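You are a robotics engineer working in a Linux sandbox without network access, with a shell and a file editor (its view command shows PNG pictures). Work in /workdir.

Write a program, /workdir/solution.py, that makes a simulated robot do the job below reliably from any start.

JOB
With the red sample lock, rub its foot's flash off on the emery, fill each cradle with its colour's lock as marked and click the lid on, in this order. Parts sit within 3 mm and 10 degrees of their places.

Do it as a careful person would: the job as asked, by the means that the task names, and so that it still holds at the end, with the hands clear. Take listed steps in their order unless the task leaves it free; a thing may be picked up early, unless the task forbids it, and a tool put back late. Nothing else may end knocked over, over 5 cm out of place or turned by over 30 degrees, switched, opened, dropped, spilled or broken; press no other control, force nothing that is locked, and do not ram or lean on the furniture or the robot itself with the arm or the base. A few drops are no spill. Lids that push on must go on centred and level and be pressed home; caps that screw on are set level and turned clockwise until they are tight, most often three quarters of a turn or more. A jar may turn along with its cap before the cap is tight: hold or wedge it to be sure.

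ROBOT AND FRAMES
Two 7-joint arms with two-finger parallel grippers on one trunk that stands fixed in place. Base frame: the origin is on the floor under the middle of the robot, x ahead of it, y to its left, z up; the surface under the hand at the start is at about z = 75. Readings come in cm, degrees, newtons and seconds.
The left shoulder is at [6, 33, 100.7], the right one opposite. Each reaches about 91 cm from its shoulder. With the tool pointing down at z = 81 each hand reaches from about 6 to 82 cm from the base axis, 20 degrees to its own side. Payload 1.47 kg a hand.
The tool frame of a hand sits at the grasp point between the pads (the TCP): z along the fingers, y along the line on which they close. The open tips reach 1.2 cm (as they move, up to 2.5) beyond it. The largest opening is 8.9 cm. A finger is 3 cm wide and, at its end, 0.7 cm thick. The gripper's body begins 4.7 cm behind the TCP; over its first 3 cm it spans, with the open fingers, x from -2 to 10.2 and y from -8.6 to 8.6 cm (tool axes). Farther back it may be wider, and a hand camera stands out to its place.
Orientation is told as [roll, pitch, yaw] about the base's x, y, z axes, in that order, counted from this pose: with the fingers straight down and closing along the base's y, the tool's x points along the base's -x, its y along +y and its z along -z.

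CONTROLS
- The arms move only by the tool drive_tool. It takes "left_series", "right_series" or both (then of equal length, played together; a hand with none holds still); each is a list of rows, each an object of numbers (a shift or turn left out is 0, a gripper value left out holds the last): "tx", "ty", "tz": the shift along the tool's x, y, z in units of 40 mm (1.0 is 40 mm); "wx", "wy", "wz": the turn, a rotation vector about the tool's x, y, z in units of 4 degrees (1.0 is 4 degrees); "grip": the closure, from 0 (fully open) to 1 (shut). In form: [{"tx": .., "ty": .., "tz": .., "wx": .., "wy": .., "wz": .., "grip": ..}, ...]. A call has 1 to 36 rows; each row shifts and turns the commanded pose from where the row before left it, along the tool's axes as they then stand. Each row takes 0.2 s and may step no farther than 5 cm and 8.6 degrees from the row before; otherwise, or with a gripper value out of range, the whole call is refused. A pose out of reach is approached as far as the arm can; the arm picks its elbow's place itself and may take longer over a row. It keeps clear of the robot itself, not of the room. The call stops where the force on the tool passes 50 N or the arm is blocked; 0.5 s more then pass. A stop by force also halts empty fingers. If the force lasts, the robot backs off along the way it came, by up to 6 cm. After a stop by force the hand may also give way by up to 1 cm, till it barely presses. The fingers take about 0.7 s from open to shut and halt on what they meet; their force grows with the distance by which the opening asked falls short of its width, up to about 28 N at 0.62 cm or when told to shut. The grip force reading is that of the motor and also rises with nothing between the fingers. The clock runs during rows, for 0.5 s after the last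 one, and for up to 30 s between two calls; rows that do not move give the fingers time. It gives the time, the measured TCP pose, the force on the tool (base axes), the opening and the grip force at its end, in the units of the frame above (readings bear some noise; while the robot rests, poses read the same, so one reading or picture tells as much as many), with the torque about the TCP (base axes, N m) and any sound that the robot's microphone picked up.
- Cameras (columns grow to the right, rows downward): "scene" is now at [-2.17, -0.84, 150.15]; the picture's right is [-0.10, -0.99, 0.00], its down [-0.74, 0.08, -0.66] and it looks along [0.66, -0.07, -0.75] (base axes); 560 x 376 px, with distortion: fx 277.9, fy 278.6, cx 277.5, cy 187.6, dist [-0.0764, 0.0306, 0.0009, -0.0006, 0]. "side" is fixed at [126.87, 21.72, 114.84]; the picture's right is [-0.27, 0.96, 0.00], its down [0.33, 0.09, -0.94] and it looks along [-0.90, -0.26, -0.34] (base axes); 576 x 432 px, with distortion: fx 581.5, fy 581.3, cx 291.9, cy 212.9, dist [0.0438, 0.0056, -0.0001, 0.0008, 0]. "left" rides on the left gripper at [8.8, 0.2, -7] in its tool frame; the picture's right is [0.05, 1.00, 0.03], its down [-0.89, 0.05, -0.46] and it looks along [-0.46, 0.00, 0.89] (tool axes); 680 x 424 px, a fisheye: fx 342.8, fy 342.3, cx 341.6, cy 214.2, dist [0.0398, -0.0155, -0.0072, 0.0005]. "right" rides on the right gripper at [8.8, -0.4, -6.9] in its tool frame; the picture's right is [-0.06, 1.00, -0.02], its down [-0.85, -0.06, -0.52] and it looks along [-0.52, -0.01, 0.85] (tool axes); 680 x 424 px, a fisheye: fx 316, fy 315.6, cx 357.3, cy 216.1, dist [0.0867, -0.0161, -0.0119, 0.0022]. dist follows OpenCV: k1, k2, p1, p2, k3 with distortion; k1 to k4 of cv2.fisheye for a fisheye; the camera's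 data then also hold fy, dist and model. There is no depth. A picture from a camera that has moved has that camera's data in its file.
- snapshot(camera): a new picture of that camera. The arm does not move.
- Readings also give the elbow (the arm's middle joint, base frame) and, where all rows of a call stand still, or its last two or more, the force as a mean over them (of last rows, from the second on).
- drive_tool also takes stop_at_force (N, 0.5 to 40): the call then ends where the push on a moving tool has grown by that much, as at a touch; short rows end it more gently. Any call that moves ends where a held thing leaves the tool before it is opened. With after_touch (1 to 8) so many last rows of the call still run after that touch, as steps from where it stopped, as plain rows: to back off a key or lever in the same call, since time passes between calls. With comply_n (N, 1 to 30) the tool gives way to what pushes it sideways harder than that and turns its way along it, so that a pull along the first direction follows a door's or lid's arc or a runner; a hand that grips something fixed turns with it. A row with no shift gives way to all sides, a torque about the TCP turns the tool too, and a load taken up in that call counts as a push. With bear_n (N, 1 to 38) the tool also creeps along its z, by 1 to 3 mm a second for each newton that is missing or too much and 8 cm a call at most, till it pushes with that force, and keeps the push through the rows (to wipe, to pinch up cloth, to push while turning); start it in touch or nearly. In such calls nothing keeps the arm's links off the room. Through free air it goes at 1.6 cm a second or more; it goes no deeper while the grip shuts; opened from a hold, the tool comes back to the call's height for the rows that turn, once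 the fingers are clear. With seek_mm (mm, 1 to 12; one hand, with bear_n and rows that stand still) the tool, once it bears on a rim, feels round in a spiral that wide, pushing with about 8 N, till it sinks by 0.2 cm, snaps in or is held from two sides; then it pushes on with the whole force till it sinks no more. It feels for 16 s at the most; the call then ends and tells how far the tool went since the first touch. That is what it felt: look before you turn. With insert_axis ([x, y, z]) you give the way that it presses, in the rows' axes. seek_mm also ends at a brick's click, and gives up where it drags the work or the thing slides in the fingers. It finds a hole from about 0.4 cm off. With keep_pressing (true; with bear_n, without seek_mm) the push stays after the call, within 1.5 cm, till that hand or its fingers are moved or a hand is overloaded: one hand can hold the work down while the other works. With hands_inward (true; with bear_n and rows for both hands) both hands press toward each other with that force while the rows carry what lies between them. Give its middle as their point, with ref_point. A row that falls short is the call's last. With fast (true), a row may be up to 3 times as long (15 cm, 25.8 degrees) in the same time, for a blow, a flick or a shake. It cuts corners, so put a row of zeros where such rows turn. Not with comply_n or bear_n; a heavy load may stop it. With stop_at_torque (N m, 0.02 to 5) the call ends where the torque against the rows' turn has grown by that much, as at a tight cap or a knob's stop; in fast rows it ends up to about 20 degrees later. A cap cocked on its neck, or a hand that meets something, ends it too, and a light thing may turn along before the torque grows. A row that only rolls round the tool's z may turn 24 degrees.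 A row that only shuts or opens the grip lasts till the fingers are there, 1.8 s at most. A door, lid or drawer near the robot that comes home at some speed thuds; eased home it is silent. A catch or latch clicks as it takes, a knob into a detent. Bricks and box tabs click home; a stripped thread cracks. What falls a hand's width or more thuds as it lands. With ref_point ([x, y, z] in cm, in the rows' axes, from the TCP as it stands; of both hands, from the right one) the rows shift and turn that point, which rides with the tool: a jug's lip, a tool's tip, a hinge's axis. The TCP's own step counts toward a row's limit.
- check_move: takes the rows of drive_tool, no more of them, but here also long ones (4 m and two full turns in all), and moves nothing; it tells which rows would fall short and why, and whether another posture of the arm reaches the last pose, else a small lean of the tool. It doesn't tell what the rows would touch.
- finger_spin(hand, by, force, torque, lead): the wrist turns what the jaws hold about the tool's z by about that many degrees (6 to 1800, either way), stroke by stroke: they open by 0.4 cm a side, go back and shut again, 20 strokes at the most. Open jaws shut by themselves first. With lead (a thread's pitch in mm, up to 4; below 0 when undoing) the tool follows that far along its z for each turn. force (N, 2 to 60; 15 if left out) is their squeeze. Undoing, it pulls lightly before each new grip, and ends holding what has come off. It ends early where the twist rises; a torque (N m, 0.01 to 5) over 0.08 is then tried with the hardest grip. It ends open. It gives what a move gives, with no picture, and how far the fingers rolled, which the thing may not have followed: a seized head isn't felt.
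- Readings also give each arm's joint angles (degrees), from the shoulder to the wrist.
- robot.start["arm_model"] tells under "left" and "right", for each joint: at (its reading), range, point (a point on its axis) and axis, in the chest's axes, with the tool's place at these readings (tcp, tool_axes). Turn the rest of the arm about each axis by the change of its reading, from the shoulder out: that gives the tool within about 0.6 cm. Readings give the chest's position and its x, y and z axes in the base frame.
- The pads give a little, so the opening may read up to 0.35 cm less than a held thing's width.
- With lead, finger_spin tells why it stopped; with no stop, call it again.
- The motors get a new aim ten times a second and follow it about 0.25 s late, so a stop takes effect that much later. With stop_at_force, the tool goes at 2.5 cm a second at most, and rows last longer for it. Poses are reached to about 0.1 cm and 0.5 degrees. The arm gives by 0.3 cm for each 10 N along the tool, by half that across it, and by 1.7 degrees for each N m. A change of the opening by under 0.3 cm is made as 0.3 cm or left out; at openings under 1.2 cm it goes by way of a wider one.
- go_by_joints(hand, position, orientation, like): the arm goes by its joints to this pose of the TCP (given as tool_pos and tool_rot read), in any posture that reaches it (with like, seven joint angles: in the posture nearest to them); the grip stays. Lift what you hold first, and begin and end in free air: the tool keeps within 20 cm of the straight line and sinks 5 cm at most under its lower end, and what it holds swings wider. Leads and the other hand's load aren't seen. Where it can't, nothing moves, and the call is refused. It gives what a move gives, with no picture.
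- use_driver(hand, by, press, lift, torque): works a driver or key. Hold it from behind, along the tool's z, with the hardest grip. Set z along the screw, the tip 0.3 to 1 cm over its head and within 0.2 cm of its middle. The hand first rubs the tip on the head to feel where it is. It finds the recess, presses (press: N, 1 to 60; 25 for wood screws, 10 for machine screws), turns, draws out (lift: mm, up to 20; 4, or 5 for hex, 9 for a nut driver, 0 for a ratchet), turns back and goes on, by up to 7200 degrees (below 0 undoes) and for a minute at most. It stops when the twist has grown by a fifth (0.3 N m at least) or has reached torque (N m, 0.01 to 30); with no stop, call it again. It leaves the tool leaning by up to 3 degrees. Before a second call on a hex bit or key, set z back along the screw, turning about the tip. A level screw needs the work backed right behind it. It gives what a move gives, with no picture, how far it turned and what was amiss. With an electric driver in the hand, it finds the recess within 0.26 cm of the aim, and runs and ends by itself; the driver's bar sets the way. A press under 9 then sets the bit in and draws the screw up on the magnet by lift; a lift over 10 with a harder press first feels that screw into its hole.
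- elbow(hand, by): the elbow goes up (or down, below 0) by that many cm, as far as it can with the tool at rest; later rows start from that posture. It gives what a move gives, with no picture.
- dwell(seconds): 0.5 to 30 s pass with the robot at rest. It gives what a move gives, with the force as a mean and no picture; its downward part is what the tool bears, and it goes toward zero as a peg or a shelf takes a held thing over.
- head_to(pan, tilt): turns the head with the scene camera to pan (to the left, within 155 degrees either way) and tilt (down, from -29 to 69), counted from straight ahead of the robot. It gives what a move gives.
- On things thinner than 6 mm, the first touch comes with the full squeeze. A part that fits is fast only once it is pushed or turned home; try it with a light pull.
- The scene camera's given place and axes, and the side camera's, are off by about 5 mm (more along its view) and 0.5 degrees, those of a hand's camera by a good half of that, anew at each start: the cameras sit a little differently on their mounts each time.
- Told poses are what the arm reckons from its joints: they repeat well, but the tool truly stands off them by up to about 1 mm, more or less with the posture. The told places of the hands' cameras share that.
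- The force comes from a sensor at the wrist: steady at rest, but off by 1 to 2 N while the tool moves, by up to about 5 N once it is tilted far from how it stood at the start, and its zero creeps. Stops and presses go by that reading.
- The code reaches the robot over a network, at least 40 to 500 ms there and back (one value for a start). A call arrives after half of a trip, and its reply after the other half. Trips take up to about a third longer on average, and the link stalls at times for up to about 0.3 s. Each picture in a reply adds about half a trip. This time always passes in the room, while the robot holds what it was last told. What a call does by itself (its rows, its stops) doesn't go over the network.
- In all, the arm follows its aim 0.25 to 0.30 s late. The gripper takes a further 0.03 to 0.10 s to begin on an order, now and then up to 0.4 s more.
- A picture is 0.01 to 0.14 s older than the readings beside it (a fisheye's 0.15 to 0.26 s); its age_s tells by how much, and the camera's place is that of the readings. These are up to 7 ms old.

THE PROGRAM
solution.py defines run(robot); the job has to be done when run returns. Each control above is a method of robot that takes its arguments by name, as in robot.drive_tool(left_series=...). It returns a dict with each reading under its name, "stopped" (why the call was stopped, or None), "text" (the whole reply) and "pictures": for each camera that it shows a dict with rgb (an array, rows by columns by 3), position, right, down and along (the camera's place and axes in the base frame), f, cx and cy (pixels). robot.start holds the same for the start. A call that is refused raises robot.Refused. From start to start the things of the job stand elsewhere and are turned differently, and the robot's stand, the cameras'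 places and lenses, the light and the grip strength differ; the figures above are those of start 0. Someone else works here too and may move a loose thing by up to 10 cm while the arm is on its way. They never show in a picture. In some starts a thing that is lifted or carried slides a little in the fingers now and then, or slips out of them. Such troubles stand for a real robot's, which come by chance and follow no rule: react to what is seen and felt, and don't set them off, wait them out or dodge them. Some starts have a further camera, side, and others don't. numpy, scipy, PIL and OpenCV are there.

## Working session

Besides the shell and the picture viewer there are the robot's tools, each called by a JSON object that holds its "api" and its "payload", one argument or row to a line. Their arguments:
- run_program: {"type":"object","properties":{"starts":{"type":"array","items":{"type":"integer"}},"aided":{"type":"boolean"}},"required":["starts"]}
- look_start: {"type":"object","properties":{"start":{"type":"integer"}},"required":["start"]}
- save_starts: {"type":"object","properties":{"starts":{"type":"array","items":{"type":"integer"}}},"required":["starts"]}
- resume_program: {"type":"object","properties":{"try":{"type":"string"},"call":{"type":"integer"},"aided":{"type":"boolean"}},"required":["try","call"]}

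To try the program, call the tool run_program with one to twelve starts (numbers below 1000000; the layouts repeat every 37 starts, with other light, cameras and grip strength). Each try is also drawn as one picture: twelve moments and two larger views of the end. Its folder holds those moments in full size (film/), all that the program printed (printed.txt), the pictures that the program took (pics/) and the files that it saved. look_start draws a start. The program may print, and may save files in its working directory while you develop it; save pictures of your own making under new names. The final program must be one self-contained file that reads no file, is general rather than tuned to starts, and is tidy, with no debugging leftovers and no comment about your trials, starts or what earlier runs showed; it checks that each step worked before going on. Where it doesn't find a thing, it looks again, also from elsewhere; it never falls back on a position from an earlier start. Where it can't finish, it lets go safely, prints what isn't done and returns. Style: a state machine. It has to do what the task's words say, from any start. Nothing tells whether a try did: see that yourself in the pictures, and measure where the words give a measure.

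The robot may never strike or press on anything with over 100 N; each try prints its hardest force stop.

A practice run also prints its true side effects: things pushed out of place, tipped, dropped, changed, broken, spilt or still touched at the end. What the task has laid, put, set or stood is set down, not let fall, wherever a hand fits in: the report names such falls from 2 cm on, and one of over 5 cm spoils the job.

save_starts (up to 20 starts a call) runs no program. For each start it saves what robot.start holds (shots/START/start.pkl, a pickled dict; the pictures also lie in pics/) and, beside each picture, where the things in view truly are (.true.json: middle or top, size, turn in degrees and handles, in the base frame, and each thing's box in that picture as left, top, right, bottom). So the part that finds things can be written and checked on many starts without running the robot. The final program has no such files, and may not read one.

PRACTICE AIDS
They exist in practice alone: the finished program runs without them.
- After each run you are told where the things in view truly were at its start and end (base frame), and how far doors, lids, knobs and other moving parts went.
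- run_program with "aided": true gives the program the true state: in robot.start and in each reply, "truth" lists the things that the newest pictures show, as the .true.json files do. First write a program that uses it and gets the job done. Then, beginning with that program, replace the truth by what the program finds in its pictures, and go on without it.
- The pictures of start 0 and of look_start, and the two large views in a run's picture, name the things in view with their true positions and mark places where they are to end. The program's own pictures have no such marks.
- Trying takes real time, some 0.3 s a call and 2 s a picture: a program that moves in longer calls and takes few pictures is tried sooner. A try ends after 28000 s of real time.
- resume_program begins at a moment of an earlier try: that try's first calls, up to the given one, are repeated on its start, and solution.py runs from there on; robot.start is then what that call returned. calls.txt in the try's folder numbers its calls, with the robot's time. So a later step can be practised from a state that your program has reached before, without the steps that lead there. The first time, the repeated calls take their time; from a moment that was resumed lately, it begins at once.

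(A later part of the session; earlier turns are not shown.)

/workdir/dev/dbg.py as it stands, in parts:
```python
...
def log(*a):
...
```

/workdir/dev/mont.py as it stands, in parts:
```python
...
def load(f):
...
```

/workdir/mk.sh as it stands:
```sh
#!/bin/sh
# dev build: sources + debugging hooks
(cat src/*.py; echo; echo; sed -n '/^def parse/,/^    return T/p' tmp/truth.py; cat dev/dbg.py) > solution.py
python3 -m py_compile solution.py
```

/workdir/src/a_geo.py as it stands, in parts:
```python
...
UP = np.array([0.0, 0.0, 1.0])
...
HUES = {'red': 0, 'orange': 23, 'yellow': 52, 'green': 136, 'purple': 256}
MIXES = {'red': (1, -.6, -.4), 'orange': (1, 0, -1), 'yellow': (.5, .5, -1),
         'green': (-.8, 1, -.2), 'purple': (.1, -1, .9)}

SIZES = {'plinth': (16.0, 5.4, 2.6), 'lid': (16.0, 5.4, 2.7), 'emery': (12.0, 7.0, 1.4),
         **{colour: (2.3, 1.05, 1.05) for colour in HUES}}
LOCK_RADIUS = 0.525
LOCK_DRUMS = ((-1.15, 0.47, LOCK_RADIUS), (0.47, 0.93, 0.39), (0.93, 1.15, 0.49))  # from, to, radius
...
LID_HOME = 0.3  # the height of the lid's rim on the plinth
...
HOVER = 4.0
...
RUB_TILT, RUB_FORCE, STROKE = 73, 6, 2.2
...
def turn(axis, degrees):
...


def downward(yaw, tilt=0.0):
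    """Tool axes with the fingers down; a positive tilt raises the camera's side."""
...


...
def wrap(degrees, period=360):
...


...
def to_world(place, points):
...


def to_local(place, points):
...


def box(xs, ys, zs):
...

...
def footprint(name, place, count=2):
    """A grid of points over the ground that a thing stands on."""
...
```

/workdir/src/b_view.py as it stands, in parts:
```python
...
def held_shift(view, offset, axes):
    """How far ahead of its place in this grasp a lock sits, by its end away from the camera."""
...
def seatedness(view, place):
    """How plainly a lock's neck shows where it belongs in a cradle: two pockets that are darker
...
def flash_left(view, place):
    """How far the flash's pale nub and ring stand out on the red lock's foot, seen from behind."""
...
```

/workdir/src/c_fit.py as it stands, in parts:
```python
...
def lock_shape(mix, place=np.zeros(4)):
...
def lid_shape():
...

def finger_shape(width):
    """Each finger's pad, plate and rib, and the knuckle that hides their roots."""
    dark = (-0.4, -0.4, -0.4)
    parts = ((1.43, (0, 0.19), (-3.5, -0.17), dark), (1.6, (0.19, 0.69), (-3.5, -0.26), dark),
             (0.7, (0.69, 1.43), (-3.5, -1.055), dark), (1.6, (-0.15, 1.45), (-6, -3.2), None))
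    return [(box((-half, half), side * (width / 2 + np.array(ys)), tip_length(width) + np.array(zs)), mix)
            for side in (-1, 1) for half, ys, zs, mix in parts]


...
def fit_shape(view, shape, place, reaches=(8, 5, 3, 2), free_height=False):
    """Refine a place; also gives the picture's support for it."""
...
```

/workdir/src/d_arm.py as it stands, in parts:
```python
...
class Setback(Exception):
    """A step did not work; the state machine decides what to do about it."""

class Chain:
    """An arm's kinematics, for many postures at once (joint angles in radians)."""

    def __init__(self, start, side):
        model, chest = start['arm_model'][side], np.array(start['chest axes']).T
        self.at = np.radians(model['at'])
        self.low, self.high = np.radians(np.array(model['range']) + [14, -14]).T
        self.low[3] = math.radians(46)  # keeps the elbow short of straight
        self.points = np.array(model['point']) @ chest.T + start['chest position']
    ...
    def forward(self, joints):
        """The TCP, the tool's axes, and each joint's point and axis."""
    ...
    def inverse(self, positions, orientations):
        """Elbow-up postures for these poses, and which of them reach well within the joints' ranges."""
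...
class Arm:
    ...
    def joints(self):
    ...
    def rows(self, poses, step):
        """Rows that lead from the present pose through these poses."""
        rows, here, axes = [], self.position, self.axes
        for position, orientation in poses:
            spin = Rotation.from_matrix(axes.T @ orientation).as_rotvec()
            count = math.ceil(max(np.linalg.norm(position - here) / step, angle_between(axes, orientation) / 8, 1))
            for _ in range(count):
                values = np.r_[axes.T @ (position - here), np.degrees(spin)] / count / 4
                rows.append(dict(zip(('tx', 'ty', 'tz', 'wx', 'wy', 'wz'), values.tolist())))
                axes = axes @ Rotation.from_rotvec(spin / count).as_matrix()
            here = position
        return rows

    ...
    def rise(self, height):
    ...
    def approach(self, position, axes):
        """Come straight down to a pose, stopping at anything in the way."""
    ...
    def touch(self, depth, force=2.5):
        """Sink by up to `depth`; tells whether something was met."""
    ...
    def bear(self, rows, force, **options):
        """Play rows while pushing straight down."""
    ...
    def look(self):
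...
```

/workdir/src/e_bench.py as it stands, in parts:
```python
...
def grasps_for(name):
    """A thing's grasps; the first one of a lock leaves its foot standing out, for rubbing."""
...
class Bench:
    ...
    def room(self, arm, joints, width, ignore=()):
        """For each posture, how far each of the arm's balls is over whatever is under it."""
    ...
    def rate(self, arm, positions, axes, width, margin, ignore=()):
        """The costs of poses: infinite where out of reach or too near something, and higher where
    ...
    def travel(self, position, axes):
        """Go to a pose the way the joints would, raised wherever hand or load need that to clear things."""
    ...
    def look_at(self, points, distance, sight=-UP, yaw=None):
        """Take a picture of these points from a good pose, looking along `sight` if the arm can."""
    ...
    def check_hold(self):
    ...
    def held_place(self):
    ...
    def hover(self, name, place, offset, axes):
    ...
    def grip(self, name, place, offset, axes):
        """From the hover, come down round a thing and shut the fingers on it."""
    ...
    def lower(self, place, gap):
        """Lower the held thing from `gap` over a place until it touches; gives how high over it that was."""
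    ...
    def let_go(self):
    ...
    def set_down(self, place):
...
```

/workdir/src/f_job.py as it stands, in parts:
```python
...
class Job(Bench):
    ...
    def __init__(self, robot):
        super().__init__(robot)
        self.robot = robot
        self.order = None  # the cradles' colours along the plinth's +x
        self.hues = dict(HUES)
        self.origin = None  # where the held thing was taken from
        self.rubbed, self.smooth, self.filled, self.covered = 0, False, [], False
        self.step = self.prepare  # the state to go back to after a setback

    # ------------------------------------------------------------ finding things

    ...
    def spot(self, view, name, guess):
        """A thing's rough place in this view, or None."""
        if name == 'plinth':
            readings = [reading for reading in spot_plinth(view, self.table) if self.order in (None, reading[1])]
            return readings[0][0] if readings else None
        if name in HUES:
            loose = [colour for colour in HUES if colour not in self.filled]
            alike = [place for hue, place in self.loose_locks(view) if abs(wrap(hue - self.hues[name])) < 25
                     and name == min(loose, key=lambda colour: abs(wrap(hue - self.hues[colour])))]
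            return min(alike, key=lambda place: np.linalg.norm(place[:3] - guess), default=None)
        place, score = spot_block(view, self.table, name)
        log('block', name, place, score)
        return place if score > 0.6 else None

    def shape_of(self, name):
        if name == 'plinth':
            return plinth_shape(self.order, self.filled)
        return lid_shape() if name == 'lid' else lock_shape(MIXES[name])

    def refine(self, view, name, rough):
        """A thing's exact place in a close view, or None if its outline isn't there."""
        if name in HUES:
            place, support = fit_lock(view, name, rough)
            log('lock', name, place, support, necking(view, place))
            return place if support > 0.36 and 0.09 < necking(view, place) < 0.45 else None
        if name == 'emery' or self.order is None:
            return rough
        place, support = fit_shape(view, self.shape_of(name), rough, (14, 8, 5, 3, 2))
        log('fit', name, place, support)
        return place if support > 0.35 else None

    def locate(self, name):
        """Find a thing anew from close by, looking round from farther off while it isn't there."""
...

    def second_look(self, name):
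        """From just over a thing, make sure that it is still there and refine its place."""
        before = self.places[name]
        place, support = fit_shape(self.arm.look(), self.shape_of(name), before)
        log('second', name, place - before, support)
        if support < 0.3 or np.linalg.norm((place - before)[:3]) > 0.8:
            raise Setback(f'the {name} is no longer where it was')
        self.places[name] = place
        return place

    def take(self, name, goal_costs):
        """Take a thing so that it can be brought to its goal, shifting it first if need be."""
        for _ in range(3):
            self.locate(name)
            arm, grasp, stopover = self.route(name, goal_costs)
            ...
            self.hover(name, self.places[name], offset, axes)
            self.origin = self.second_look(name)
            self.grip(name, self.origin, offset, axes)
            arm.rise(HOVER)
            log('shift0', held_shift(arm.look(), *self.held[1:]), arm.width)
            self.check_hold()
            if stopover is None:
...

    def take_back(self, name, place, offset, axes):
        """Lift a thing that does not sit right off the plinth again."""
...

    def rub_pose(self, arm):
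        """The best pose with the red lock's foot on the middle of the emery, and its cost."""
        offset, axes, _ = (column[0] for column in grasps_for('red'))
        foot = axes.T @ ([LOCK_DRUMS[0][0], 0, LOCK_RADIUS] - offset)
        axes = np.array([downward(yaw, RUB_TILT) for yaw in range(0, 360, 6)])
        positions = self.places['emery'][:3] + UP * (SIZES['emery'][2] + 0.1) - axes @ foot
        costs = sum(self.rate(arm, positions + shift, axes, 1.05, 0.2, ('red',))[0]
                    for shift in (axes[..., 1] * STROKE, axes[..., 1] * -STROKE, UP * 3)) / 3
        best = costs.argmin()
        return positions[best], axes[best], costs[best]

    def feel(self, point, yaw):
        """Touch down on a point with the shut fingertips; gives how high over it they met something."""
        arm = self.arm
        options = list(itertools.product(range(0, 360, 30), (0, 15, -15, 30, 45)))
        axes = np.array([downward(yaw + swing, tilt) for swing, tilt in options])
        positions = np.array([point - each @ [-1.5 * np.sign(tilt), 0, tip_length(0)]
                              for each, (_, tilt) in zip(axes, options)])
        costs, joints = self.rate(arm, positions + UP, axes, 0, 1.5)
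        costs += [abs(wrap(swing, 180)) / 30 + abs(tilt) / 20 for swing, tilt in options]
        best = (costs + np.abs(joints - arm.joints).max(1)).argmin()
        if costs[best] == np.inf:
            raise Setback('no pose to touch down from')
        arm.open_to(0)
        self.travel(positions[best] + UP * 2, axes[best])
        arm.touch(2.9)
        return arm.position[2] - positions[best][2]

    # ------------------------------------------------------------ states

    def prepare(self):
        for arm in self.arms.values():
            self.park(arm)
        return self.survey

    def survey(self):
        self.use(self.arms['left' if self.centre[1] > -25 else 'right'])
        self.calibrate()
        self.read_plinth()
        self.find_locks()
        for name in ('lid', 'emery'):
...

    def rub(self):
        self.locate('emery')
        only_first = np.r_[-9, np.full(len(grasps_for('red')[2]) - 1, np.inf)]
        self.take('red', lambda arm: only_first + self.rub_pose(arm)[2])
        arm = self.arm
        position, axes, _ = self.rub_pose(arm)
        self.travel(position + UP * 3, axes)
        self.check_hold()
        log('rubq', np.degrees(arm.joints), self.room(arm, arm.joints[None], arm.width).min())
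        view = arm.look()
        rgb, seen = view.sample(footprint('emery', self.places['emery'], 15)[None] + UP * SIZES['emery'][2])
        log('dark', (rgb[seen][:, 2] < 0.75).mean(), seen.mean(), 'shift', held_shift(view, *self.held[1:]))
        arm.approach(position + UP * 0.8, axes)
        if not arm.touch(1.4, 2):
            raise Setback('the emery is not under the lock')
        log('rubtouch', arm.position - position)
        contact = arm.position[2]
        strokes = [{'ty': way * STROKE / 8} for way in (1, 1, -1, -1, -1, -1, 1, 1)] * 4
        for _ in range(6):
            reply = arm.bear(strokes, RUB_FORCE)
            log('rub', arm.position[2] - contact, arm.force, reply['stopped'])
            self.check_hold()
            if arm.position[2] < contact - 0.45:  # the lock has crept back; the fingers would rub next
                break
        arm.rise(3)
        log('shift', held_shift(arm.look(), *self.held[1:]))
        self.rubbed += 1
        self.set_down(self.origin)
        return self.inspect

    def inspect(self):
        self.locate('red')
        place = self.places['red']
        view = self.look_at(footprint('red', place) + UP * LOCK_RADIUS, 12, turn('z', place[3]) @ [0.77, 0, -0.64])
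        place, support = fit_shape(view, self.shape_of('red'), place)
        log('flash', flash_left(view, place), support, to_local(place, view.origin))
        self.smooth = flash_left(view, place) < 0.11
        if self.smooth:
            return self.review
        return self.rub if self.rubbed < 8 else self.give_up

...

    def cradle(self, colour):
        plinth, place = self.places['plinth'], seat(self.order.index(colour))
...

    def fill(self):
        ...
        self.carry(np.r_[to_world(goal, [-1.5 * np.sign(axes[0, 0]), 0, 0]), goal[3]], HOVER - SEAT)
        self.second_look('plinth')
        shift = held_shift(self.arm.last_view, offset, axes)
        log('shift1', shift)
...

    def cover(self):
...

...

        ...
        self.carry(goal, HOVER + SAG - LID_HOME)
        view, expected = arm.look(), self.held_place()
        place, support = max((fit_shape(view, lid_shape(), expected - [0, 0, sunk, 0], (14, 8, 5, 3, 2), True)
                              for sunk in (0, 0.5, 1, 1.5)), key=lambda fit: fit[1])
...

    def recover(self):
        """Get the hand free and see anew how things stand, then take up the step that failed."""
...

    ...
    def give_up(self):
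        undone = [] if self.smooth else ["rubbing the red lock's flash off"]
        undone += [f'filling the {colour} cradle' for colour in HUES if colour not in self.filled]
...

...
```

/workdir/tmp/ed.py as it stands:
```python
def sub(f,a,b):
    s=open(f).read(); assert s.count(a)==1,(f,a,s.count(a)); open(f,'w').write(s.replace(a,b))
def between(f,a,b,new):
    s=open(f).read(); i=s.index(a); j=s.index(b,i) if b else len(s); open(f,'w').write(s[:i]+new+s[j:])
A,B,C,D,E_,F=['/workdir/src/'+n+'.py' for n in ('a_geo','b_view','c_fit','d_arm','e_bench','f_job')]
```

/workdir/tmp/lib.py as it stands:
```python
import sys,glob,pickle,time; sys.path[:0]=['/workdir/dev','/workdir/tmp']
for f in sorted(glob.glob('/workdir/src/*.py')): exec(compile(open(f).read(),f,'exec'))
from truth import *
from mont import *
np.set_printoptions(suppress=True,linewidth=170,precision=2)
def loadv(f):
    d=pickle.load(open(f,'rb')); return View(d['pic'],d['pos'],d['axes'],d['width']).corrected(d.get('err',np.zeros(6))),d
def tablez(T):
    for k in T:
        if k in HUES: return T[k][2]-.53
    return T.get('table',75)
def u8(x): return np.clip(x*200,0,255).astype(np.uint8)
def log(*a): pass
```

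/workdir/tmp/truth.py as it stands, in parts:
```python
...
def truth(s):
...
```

View /workdir/tmp/m.png

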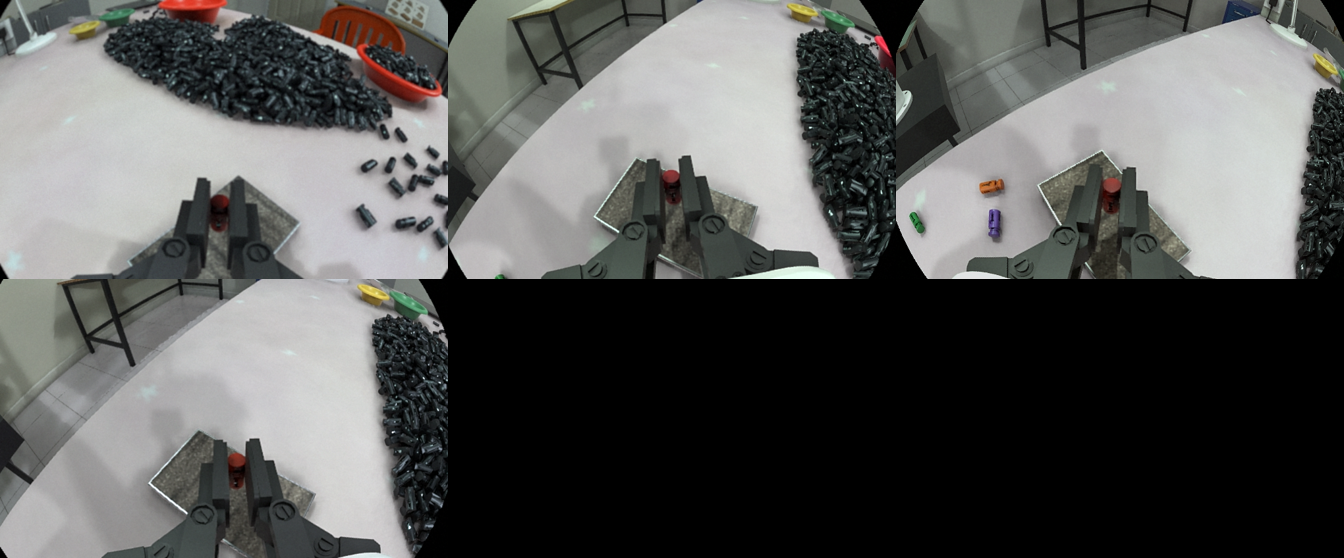

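```bash
cd /workdir && cat > tmp/temery.py <<'EOF'
exec(open('tmp/lib.py').read())
def emery_shape():
    return [(box((-5.85, 5.85), (-3.35, 3.35), (1.3, 1.4)), (-0.4, -0.4, -0.4))]
for f in sorted(glob.glob('runs/02*/*_rub-*.pkl')+glob.glob('runs/0[12]*/*_locate-rub.pkl')+glob.glob('runs/018*/*_rub-*.pkl')):
    v,d=loadv(f)
    if 'emery' not in d['places']: continue
    p=d['places']['emery']; T=d['truth'].get('emery')
    q,s=fit_shape(v,emery_shape(),p,(14,8,5,3,2) if 'locate' in f else (8,5,3,2))
    out=[]
    for sh in ([3,0],[0,3],[-4,2]):
        q2,s2=fit_shape(v,emery_shape(),p+[*sh,0,0]); out.append(s2)
    print(f[5:32],'rough',np.r_[p[:2]-T[:2],wrap(p[3]-T[3],180)] if T is not None else None,'fit',np.r_[q[:2]-T[:2],wrap(q[3]-T[3],180)] if T is not None else q-p,'%.2f'%s,np.array(out))
EOF
python3 tmp/temery.py; python3 - <<'EOF'
exec(open('/workdir/tmp/lib.py').read())
st=pickle.load(open('/workdir/shots/8/start.pkl','rb'))
c=Chain(st,'left')
print(np.degrees(c.low),np.degrees(c.high), st['arm_model']['left']['range'])
for e in range(0,70,5):
    _,_,p,_=c.forward(np.radians([[0,20,0,e,0,70,0]]))
    print(e,np.linalg.norm(p[0,5]-p[0,1]).round(2),end='; ')
print()
for s in range(25):
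    T=truth(s)
    if 'emery' in T: print(s,T['emery'][:4],min(np.linalg.norm(T['emery'][:2]-[6,y]) for y in (33,-33)).round(1))
EOF
```

```text
017_start0/006_locate-rub.p rough [ -0.07  -0.26 -82.  ] fit [  0.15   0.03 -89.64] 0.68 [0.04 0.04 0.06]
017_start4/012_locate-rub.p rough [  0.27  -0.34 -88.  ] fit [ -0.01  -0.13 -89.14] 0.54 [0.06 0.04 0.11]
018_start1/017_locate-rub.p rough [ -0.06  -0.45 -84.  ] fit [ 0.11 -0.12 89.5 ] 0.71 [0.2  0.08 0.09]
018_start1/024_rub-<module> rough [  0.06  -0.16 -89.  ] fit [ 0.17 -0.14 89.73] 0.40 [0.   0.04 0.  ]
018_start1/025_rub-<module> rough [  0.06  -0.16 -89.  ] fit [ 0.1  -0.   89.87] 0.30 [0.   0.03 0.  ]
018_start1/028_locate-rub.p rough [  0.06  -0.16 -89.  ] fit [ 0.08 -0.15 89.59] 0.66 [0.19 0.08 0.05]
018_start1/032_rub-<module> rough [ -0.05   0.07 -89.  ] fit [ 0.15 -0.14 89.77] 0.37 [0.   0.04 0.  ]
018_start1/033_rub-<module> rough [ -0.05   0.07 -89.  ] fit [ 0.08  0.   89.87] 0.24 [0.06 0.04 0.  ]
018_start1/036_locate-rub.p rough [ -0.05   0.07 -89.  ] fit [ 0.08 -0.11 89.61] 0.69 [0.18 0.09 0.07]
018_start1/040_rub-<module> rough [  0.13  -0.   -89.  ] fit [ 0.12 -0.09 89.82] 0.45 [0.   0.04 0.  ]
018_start1/041_rub-<module> rough [  0.13  -0.   -89.  ] fit [ 0.11 -0.03 89.91] 0.37 [0.   0.06 0.  ]
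018_start1/044_locate-rub.p rough [  0.13  -0.   -89.  ] fit [ 0.18 -0.04 89.54] 0.68 [0.21 0.1  0.06]
018_start1/048_rub-<module> rough [  0.36  -0.03 -89.  ] fit [ 0.12 -0.07 89.76] 0.45 [0.   0.06 0.  ]
018_start1/049_rub-<module> rough [  0.36  -0.03 -89.  ] fit [ 0.14 -0.06 89.83] 0.41 [0.   0.05 0.  ]
018_start1/052_locate-rub.p rough [  0.36  -0.03 -89.  ] fit [ 0.11 -0.1  89.53] 0.68 [0.18 0.1  0.07]
018_start1/056_rub-<module> rough [  0.25  -0.14 -89.  ] fit [ 0.13 -0.07 89.8 ] 0.47 [0.   0.03 0.  ]
018_start1/057_rub-<module> rough [  0.25  -0.14 -89.  ] fit [ 0.14 -0.07 89.9 ] 0.42 [0.   0.04 0.  ]
018_start2/010_locate-rub.p rough [-0.35 -0.28 87.  ] fit [ 0.07  0.04 89.48] 0.71 [0.08 0.07 0.06]
018_start2/014_rub-<module> rough [ -0.09  -0.01 -88.  ] fit [-0.1   0.05 89.64] 0.51 [0. 0. 0.]
018_start2/015_rub-<module> rough [ -0.09  -0.01 -88.  ] fit [-0.05 -0.1  89.6 ] 0.57 [0. 0. 0.]
018_start3/014_locate-rub.p rough [-0.49 -0.22 84.  ] fit [  0.08  -0.11 -89.94] 0.76 [0.08 0.08 0.11]
018_start3/018_rub-<module> rough [ 0.03  0.   89.  ] fit [ 0.11  0.06 89.44] 0.42 [0. 0. 0.]
018_start3/019_rub-<module> rough [ 0.03  0.   89.  ] fit [  0.07   0.03 -89.89] 0.39 [0. 0. 0.]
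020_start0/008_locate-rub.p rough [ 0.22 -0.24 89.  ] fit [  0.14  -0.04 -89.77] 0.69 [0.05 0.05 0.04]
020_start0/015_rub-<module> rough [ 0.28 -0.24 89.  ] fit [ 0.11  0.02 89.98] 0.50 [0. 0. 0.]
020_start0/016_rub-<module> rough [ 0.28 -0.24 89.  ] fit [  0.09  -0.04 -89.36] 0.62 [0.   0.   0.02]
020_start0/019_locate-rub.p rough [ 0.28 -0.24 89.  ] fit [  0.13  -0.   -89.74] 0.67 [0.06 0.04 0.03]
020_start0/023_rub-<module> rough [  0.25  -0.12 -87.  ] fit [ 0.14  0.07 89.99] 0.50 [0. 0. 0.]
020_start0/024_rub-<module> rough [  0.25  -0.12 -87.  ] fit [  0.08  -0.   -89.82] 0.62 [0. 0. 0.]
020_start0/027_locate-rub.p rough [  0.25  -0.12 -87.  ] fit [  0.15  -0.08 -89.22] 0.53 [0.04 0.03 0.02]
020_start0/031_rub-<module> rough [  0.29  -0.1  -87.  ] fit [ 0.06  0.04 89.67] 0.45 [0. 0. 0.]
020_start0/032_rub-<module> rough [  0.29  -0.1  -87.  ] fit [  0.07   0.03 -89.68] 0.59 [0. 0. 0.]
020_start0/035_locate-rub.p rough [  0.29  -0.1  -87.  ] fit [  0.14   0.   -89.71] 0.67 [0.04 0.02 0.03]
020_start0/039_rub-<module> rough [  0.32   0.02 -87.  ] fit [ 0.12  0.02 89.89] 0.48 [0. 0. 0.]
020_start0/040_rub-<module> rough [  0.32   0.02 -87.  ] fit [  0.08  -0.01 -89.82] 0.61 [0. 0. 0.]
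020_start0/043_locate-rub.p rough [  0.32   0.02 -87.  ] fit [  0.15   0.03 -89.74] 0.68 [0.05 0.04 0.03]
020_start0/047_rub-<module> rough [  0.19  -0.04 -87.  ] fit [  0.08   0.01 -89.79] 0.40 [0. 0. 0.]
020_start0/048_rub-<module> rough [  0.19  -0.04 -87.  ] fit [  0.06  -0.05 -89.36] 0.61 [0. 0. 0.]
020_start1/015_locate-rub.p rough [  0.32  -0.22 -89.  ] fit [ 0.05 -0.05 89.51] 0.64 [0.18 0.09 0.1 ]
020_start1/019_rub-<module> rough [  0.12   0.06 -89.  ] fit [ 0.12 -0.08 89.75] 0.43 [0.05 0.03 0.  ]
020_start1/020_rub-<module> rough [  0.12   0.06 -89.  ] fit [ 0.03  0.07 89.65] 0.56 [0.   0.03 0.  ]
020_start1/023_locate-rub.p rough [  0.12   0.06 -89.  ] fit [ 0.08 -0.07 89.54] 0.69 [0.18 0.09 0.08]
020_start1/030_rub-<module> rough [  0.3   -0.08 -85.  ] fit [ 0.06 -0.05 89.76] 0.44 [0.   0.05 0.  ]
020_start1/031_rub-<module> rough [  0.3   -0.08 -85.  ] fit [ 0.12 -0.05 89.78] 0.55 [0.   0.07 0.  ]
020_start5/015_locate-rub.p rough [  0.06  -0.18 -87.  ] fit [-0.01  0.01 89.9 ] 0.79 [0.17 0.09 0.07]
020_start5/019_rub-<module> rough [  0.22  -0.13 -87.  ] fit [ 0.02 -0.07 89.83] 0.47 [0.   0.04 0.  ]
020_start5/020_rub-<module> rough [  0.22  -0.13 -87.  ] fit [-0.01 -0.02 89.95] 0.61 [0.1  0.05 0.02]
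020_start6/011_locate-rub.p rough [  0.28  -0.37 -90.  ] fit [ 0.11 -0.09 89.66] 0.70 [0.18 0.07 0.07]
020_start6/015_rub-<module> rough [  0.46  -0.24 -90.  ] fit [ 0.04 -0.   89.68] 0.61 [0.04 0.02 0.  ]
020_start6/016_rub-<module> rough [  0.46  -0.24 -90.  ] fit [ 0.05 -0.03 89.61] 0.65 [0.05 0.02 0.  ]
020_start7/011_locate-rub.p rough [ 0.23 -0.03 89.  ] fit [  0.1    0.12 -89.3 ] 0.52 [0.07 0.08 0.07]
020_start7/015_rub-<module> rough [ 0.1   0.12 89.  ] fit [ -0.01   0.07 -89.49] 0.47 [0. 0. 0.]
020_start7/016_rub-<module> rough [ 0.1   0.12 89.  ] fit [  0.03   0.1  -89.03] 0.46 [0. 0. 0.]
020_start8/009_locate-rub.p rough [-0.09  0.11 89.  ] fit [ 0.03  0.19 89.64] 0.88 [0.04 0.05 0.06]
020_start8/012_locate-rub.p rough [ 0.15  0.23 89.  ] fit [ 0.1   0.25 89.68] 0.84 [0.04 0.05 0.07]
020_start8/015_locate-rub.p rough [ 0.16  0.07 89.  ] fit [ 0.01  0.22 89.64] 0.84 [0.04 0.04 0.04]
020_start8/018_locate-rub.p rough [ 0.06  0.19 89.  ] fit [ 0.04  0.2  89.64] 0.85 [0.06 0.05 0.04]
020_start8/021_locate-rub.p rough [ 0.1   0.15 89.  ] fit [ 0.    0.23 89.65] 0.84 [0.06 0.03 0.06]
020_start8/024_locate-rub.p rough [-0.05  0.18 89.  ] fit [-0.02  0.24 89.67] 0.78 [0.07 0.03 0.02]
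[-161. -102. -161.   46. -161.  -81. -161.] [161. 104. 161. 167. 161. 164. 161.] [[-175.0, 175.0], [-116.0, 118.0], [-175.0, 175.0], [-3.0, 181.0], [-175.0, 175.0], [-95.0, 178.0], [-175.0, 175.0]]
0 63.6; 5 64.1; 10 64.48; 15 64.73; 20 64.86; 25 64.87; 30 64.76; 35 64.53; 40 64.17; 45 63.69; 50 63.09; 55 62.38; 60 61.54; 65 60.59; 
1 [ 52.   57.2  74.9 -91. ] 52.0
4 [  50.7   55.6   76.5 -127. ] 50.1
5 [ 46.3  54.7  75.4 -97. ] 45.8
7 [  51.3   55.8   76.1 -133. ] 50.7
9 [ 55.1  55.5  76.5 -66. ] 54.0
15 [ 48.4  57.5  75.6 -94. ] 49.0
17 [ 53.4  60.6  74.9 -99. ] 54.8
20 [  81.9   20.6   76.3 -176. ] 76.9
21 [  50.9   52.    76.1 -135. ] 48.8
22 [ 61.6  47.9  75.7 -78. ] 57.6
```

```bash
cd /workdir && cat > tmp/e21.py <<'EOF'
exec(open('/workdir/tmp/ed.py').read())
sub(C,'''def finger_shape(width):''','''def emery_shape():
    return [(box((-5.85, 5.85), (-3.35, 3.35), (1.3, SIZES['emery'][2])), DARK)]


def finger_shape(width):''')
between(C,"    dark = (-0.4, -0.4, -0.4)\n","    return [(box((-half, half), side",'''    parts = ((1.43, (0, 0.19), (-3.5, -0.17), DARK), (1.6, (0.19, 0.69), (-3.5, -0.26), DARK),
             (0.7, (0.69, 1.43), (-3.5, -1.055), DARK), (1.6, (-0.15, 1.45), (-6, -3.2), None))
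''')
sub(A,"""'purple': (.1, -1, .9)}
""","""'purple': (.1, -1, .9)}
DARK = (-.4, -.4, -.4)
""")
sub(F,'''        return lid_shape() if name == 'lid' else lock_shape(MIXES[name])''',
'''        if name in HUES:
            return lock_shape(MIXES[name])
        return lid_shape() if name == 'lid' else emery_shape()''')
sub(F,"        if name == 'emery' or self.order is None:\n","        if self.order is None:\n")
sub(F,"if support < 0.3 or np.linalg.norm((place - before)[:3]) > 0.8:","if support < (0.17 if name == 'emery' else 0.3) or np.linalg.norm((place - before)[:3]) > 0.8:")
sub(F,'''        self.origin = None  # where the held thing was taken from
        self.rubbed, self.smooth, self.filled, self.covered = 0, False, [], False
''','''        self.origin = None  # where the held thing was taken from
        self.rubs, self.clean_looks = 0, 0
        self.filled = []
        self.laid = None  # the lid's place on the plinth, and the grasp that it was put there with
''')
between(F,"    def rub_pose(self, arm):","    def feel(self",'''    def rub_pose(self, arm):
        """The best pose with the red lock's foot on the emery, the stroke that fits there, and the cost."""
        offset, axes, _ = (column[0] for column in grasps_for('red'))
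        foot = axes.T @ ([LOCK_DRUMS[0][0], 0, LOCK_RADIUS] - offset)
        emery = self.places['emery']
        spots = box(np.linspace(-4.2, 4.2, 5), np.linspace(-1.7, 1.7, 3), range(0, 360, 8))
        axes = turn('z', spots[:, 2:]) @ downward(0, RUB_TILT)
        spots[:, 2] = SIZES['emery'][2] + 0.1
        ways = np.abs(axes[..., 1] @ turn('z', emery[3]))[:, :2] + 1e-6
        leeway = np.array(SIZES['emery'][:2]) / 2 - 0.8 - np.abs(spots[:, :2])
        strokes = np.minimum((leeway / ways).min(1), STROKE)
        positions = to_world(emery, spots) - axes @ foot
        costs = self.rate(arm, positions, axes, 1.05, 0.2, ('red',))[0]
        costs += (STROKE - strokes) + np.linalg.norm(spots[:, :2], axis=1) / 6
        for shift in (axes[..., 1] * strokes[:, None], axes[..., 1] * -strokes[:, None], UP * 3):
            costs[~arm.chain.inverse(positions + shift, axes)[1]] = np.inf
        best = costs.argmin()
        return positions[best], axes[best], strokes[best], costs[best]

    def strokes(self, length):
        """Rows to and fro along the tool's y. The hand keeps its bearing to the shoulder, so that
        the wrist stays quiet and the push even."""
        arm = self.arm
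        outward = (arm.position - arm.chain.shoulder) * [1, 1, 0]
        swing = math.degrees(np.cross(outward, arm.axes[:, 1])[2] / (outward @ outward))
        step = np.r_[0, 1, 0, arm.axes[2] * swing] * length / 2
        return [row_of(step * way) for way in (1, 1, -1, -1, -1, -1, 1, 1)] * 4

    def in_cradle(self, colour, view):
        """Whether a lock lies in its cradle; where this view leaves doubt, from other sides."""
        for swing in (90, -90, 180):
            log('seated', colour, seatedness(view, self.cradle(colour)))
            if seatedness(view, self.cradle(colour)) > 0.11:
                return True
            view = self.look_at(footprint(colour, self.cradle(colour)), 12, yaw=self.cradle(colour)[3] + swing)
            self.refit(view, 'plinth')
        return seatedness(view, self.cradle(colour)) > 0.11

    def lid_slide(self, view):
        """How far the held lid has slid along and down in the fingers."""
        expected = self.held_place()
        for sunk in np.arange(0, 1.85, 0.1):
            place, support = fit_shape(view, lid_shape(), expected - [0, 0, sunk, 0], (14, 6, 3, 2))
            if support > 0.33:
                log('inhand', to_local(expected, place[:3]), place[3] - expected[3], support)
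                slide = to_local(expected, place[:3]) * [1, 0, 1]
                return slide * (np.abs(slide) > [0.2, 0, 0])
        raise Setback('the lid has turned in the fingers')

''')
between(F,"    def second_look(self, name):","    def take(self",'''    def refit(self, view, name):
        """In a view from just over a thing, make sure that it is still there and refine its place."""
        before = self.places[name]
        place, support = fit_shape(view, self.shape_of(name), before)
        log('second', name, place - before, support)
        if support < (0.17 if name == 'emery' else 0.3) or np.linalg.norm((place - before)[:3]) > 0.8:
            raise Setback(f'the {name} is no longer where it was')
        self.places[name] = place
        return place

''')
sub(F,"self.origin = self.second_look(name)","self.origin = self.refit(arm.look(), name)")
sub(F,"        self.second_look('plinth')\n","        self.refit(self.arm.look(), 'plinth')\n")
sub(F,"            log('shift0', held_shift(arm.look(), *self.held[1:]), arm.width)\n","")
between(F,"    def rub(self):","    def cradle(self",'''    def rub(self):
        self.locate('emery')
        only_first = np.r_[-9, np.full(len(grasps_for('red')[2]) - 1, np.inf)]
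        plans = {arm: self.rub_pose(arm) for arm in self.arms.values()}
        self.take('red', lambda arm: only_first + plans[arm][3])
        arm = self.arm
        position, axes, stroke, _ = plans[arm]
        self.travel(position + UP * 3, axes)
        self.check_hold()
        log('rubq', np.degrees(arm.joints), self.room(arm, arm.joints[None], arm.width).min(), stroke, to_local(self.places['emery'], position))
        self.refit(arm.look(), 'emery')
        log('shift', held_shift(arm.last_view, *self.held[1:]))
        arm.approach(position + UP * 0.8, axes)
        if not arm.touch(1.4, 2):
            raise Setback('the emery is not under the lock')
        log('rubtouch', arm.position - position)
        contact = arm.position[2]
        for _ in range(6):
            arm.bear(self.strokes(stroke), RUB_FORCE)
            log('rub', arm.position[2] - contact, arm.force)
            self.check_hold()
            if arm.position[2] < contact - 0.45:  # the lock has crept back; the fingers would rub next
                break
        arm.rise(3)
        self.rubs += 1
        self.set_down(self.origin)
        return self.inspect

    def inspect(self):
        """Look at the foot. A last trace of flash is hard to see, so a clean foot gets one more rub."""
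        self.locate('red')
        place = self.places['red']
        view = self.look_at(footprint('red', place) + UP * LOCK_RADIUS, 12, turn('z', place[3]) @ [0.77, 0, -0.64])
        place, support = fit_shape(view, self.shape_of('red'), place)
        log('flash', flash_left(view, place), support, to_local(place, view.origin))
        self.clean_looks = self.clean_looks + 1 if flash_left(view, place) < 0.1 else 0
        if self.clean_looks == 2:
            return self.review
        if self.rubs < 10:
            return self.rub
        print("The red lock's foot still shows a pale spot after long rubbing.")
        return self.review

    def review(self):
        """Find the plinth anew, and see which locks do lie in their cradles."""
        view = self.locate('plinth')
        self.filled = [colour for colour in self.filled if self.in_cradle(colour, view)]
        return self.fill if len(self.filled) < len(HUES) else self.cover

''')
between(F,"        view, expected = arm.look(), self.held_place()\n","    def recover(self",'''        self.held = 'lid', offset - self.lid_slide(arm.look()), axes
        arm.sounds.clear()
        height = self.lower(goal, 1.8)
        log('lid', height)
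        if height > 0.9:
            raise Setback('something is under the lid')
        if height > 0.3:  # it rides on the plinth's rim
            arm.bear([{}] * 4, 4, seek_mm=3)
            log('seek', to_local(goal, self.held_place()[:3]))
        self.laid = self.held_place(), *self.held[1:]
        self.let_go()
        return self.press

    def press(self):
        """Press the lid home once it lies low and level; else it is lifted off for another try."""
        arm, place = self.arm, self.laid[0]
        top = np.r_[place[:2], self.table + LID_HOME + SIZES['lid'][2], place[3]]
        heights = []
        for x in (0, -5, 5):
            heights.append(self.feel(to_world(top, [x, 0, 0]), top[3]))
            log('lidtop', heights[-1])
            if not -0.2 < heights[-1] < 0.28:
                break
            for force in (10, 16, 24, 31, 38):
                arm.bear([{}] * 8, force)
                log('press', force, arm.sounds, arm.force)
                if 'snap' in arm.sounds:
                    arm.rise(HOVER)
                    return self.finish
            arm.rise(2)
        arm.rise(HOVER)
        self.step = self.cover
        self.hover('lid', *self.laid)
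        self.grip('lid', *self.laid)
        raise Setback('the lid did not click on')

''')
between(F,"    def take_back(self","    def rub_pose","")
sub(F,"undone = [] if self.smooth else","undone = [] if self.clean_looks else")
sub(D,'''class Chain:''','''def row_of(step):
    """A row for drive_tool from a shift (cm) and a turn (degrees) in the tool's axes."""
    return dict(zip(('tx', 'ty', 'tz', 'wx', 'wy', 'wz'), (step / 4).tolist()))


class Chain:''')
sub(D,'''                values = np.r_[axes.T @ (position - here), np.degrees(spin)] / count / 4
                rows.append(dict(zip(('tx', 'ty', 'tz', 'wx', 'wy', 'wz'), values.tolist())))
''','''                rows.append(row_of(np.r_[axes.T @ (position - here), np.degrees(spin)] / count))
''')
EOF
python3 tmp/e21.py && ./mk.sh && grep -n "in_cradle\|self.arm.look()\|arm.look()" src/f_job.py
```

```text
25:            views.append(arm.look())
157:            self.origin = self.refit(arm.look(), name)
194:    def in_cradle(self, colour, view):
266:        self.refit(arm.look(), 'emery')
302:        self.filled = [colour for colour in self.filled if self.in_cradle(colour, view)]
318:        self.refit(self.arm.look(), 'plinth')
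326:        self.arm.look()
342:        self.held = 'lid', offset - self.lid_slide(arm.look()), axes
```

```bash
cd /workdir && python3 - <<'EOF'
exec(open('/workdir/tmp/ed.py').read())
sub(F,"if not -0.2 < heights[-1] < 0.28:","if abs(heights[-1] - 0.05) > 0.23 + 0.08 * self.setbacks:")
EOF
./mk.sh
```

```text
(no output)
```

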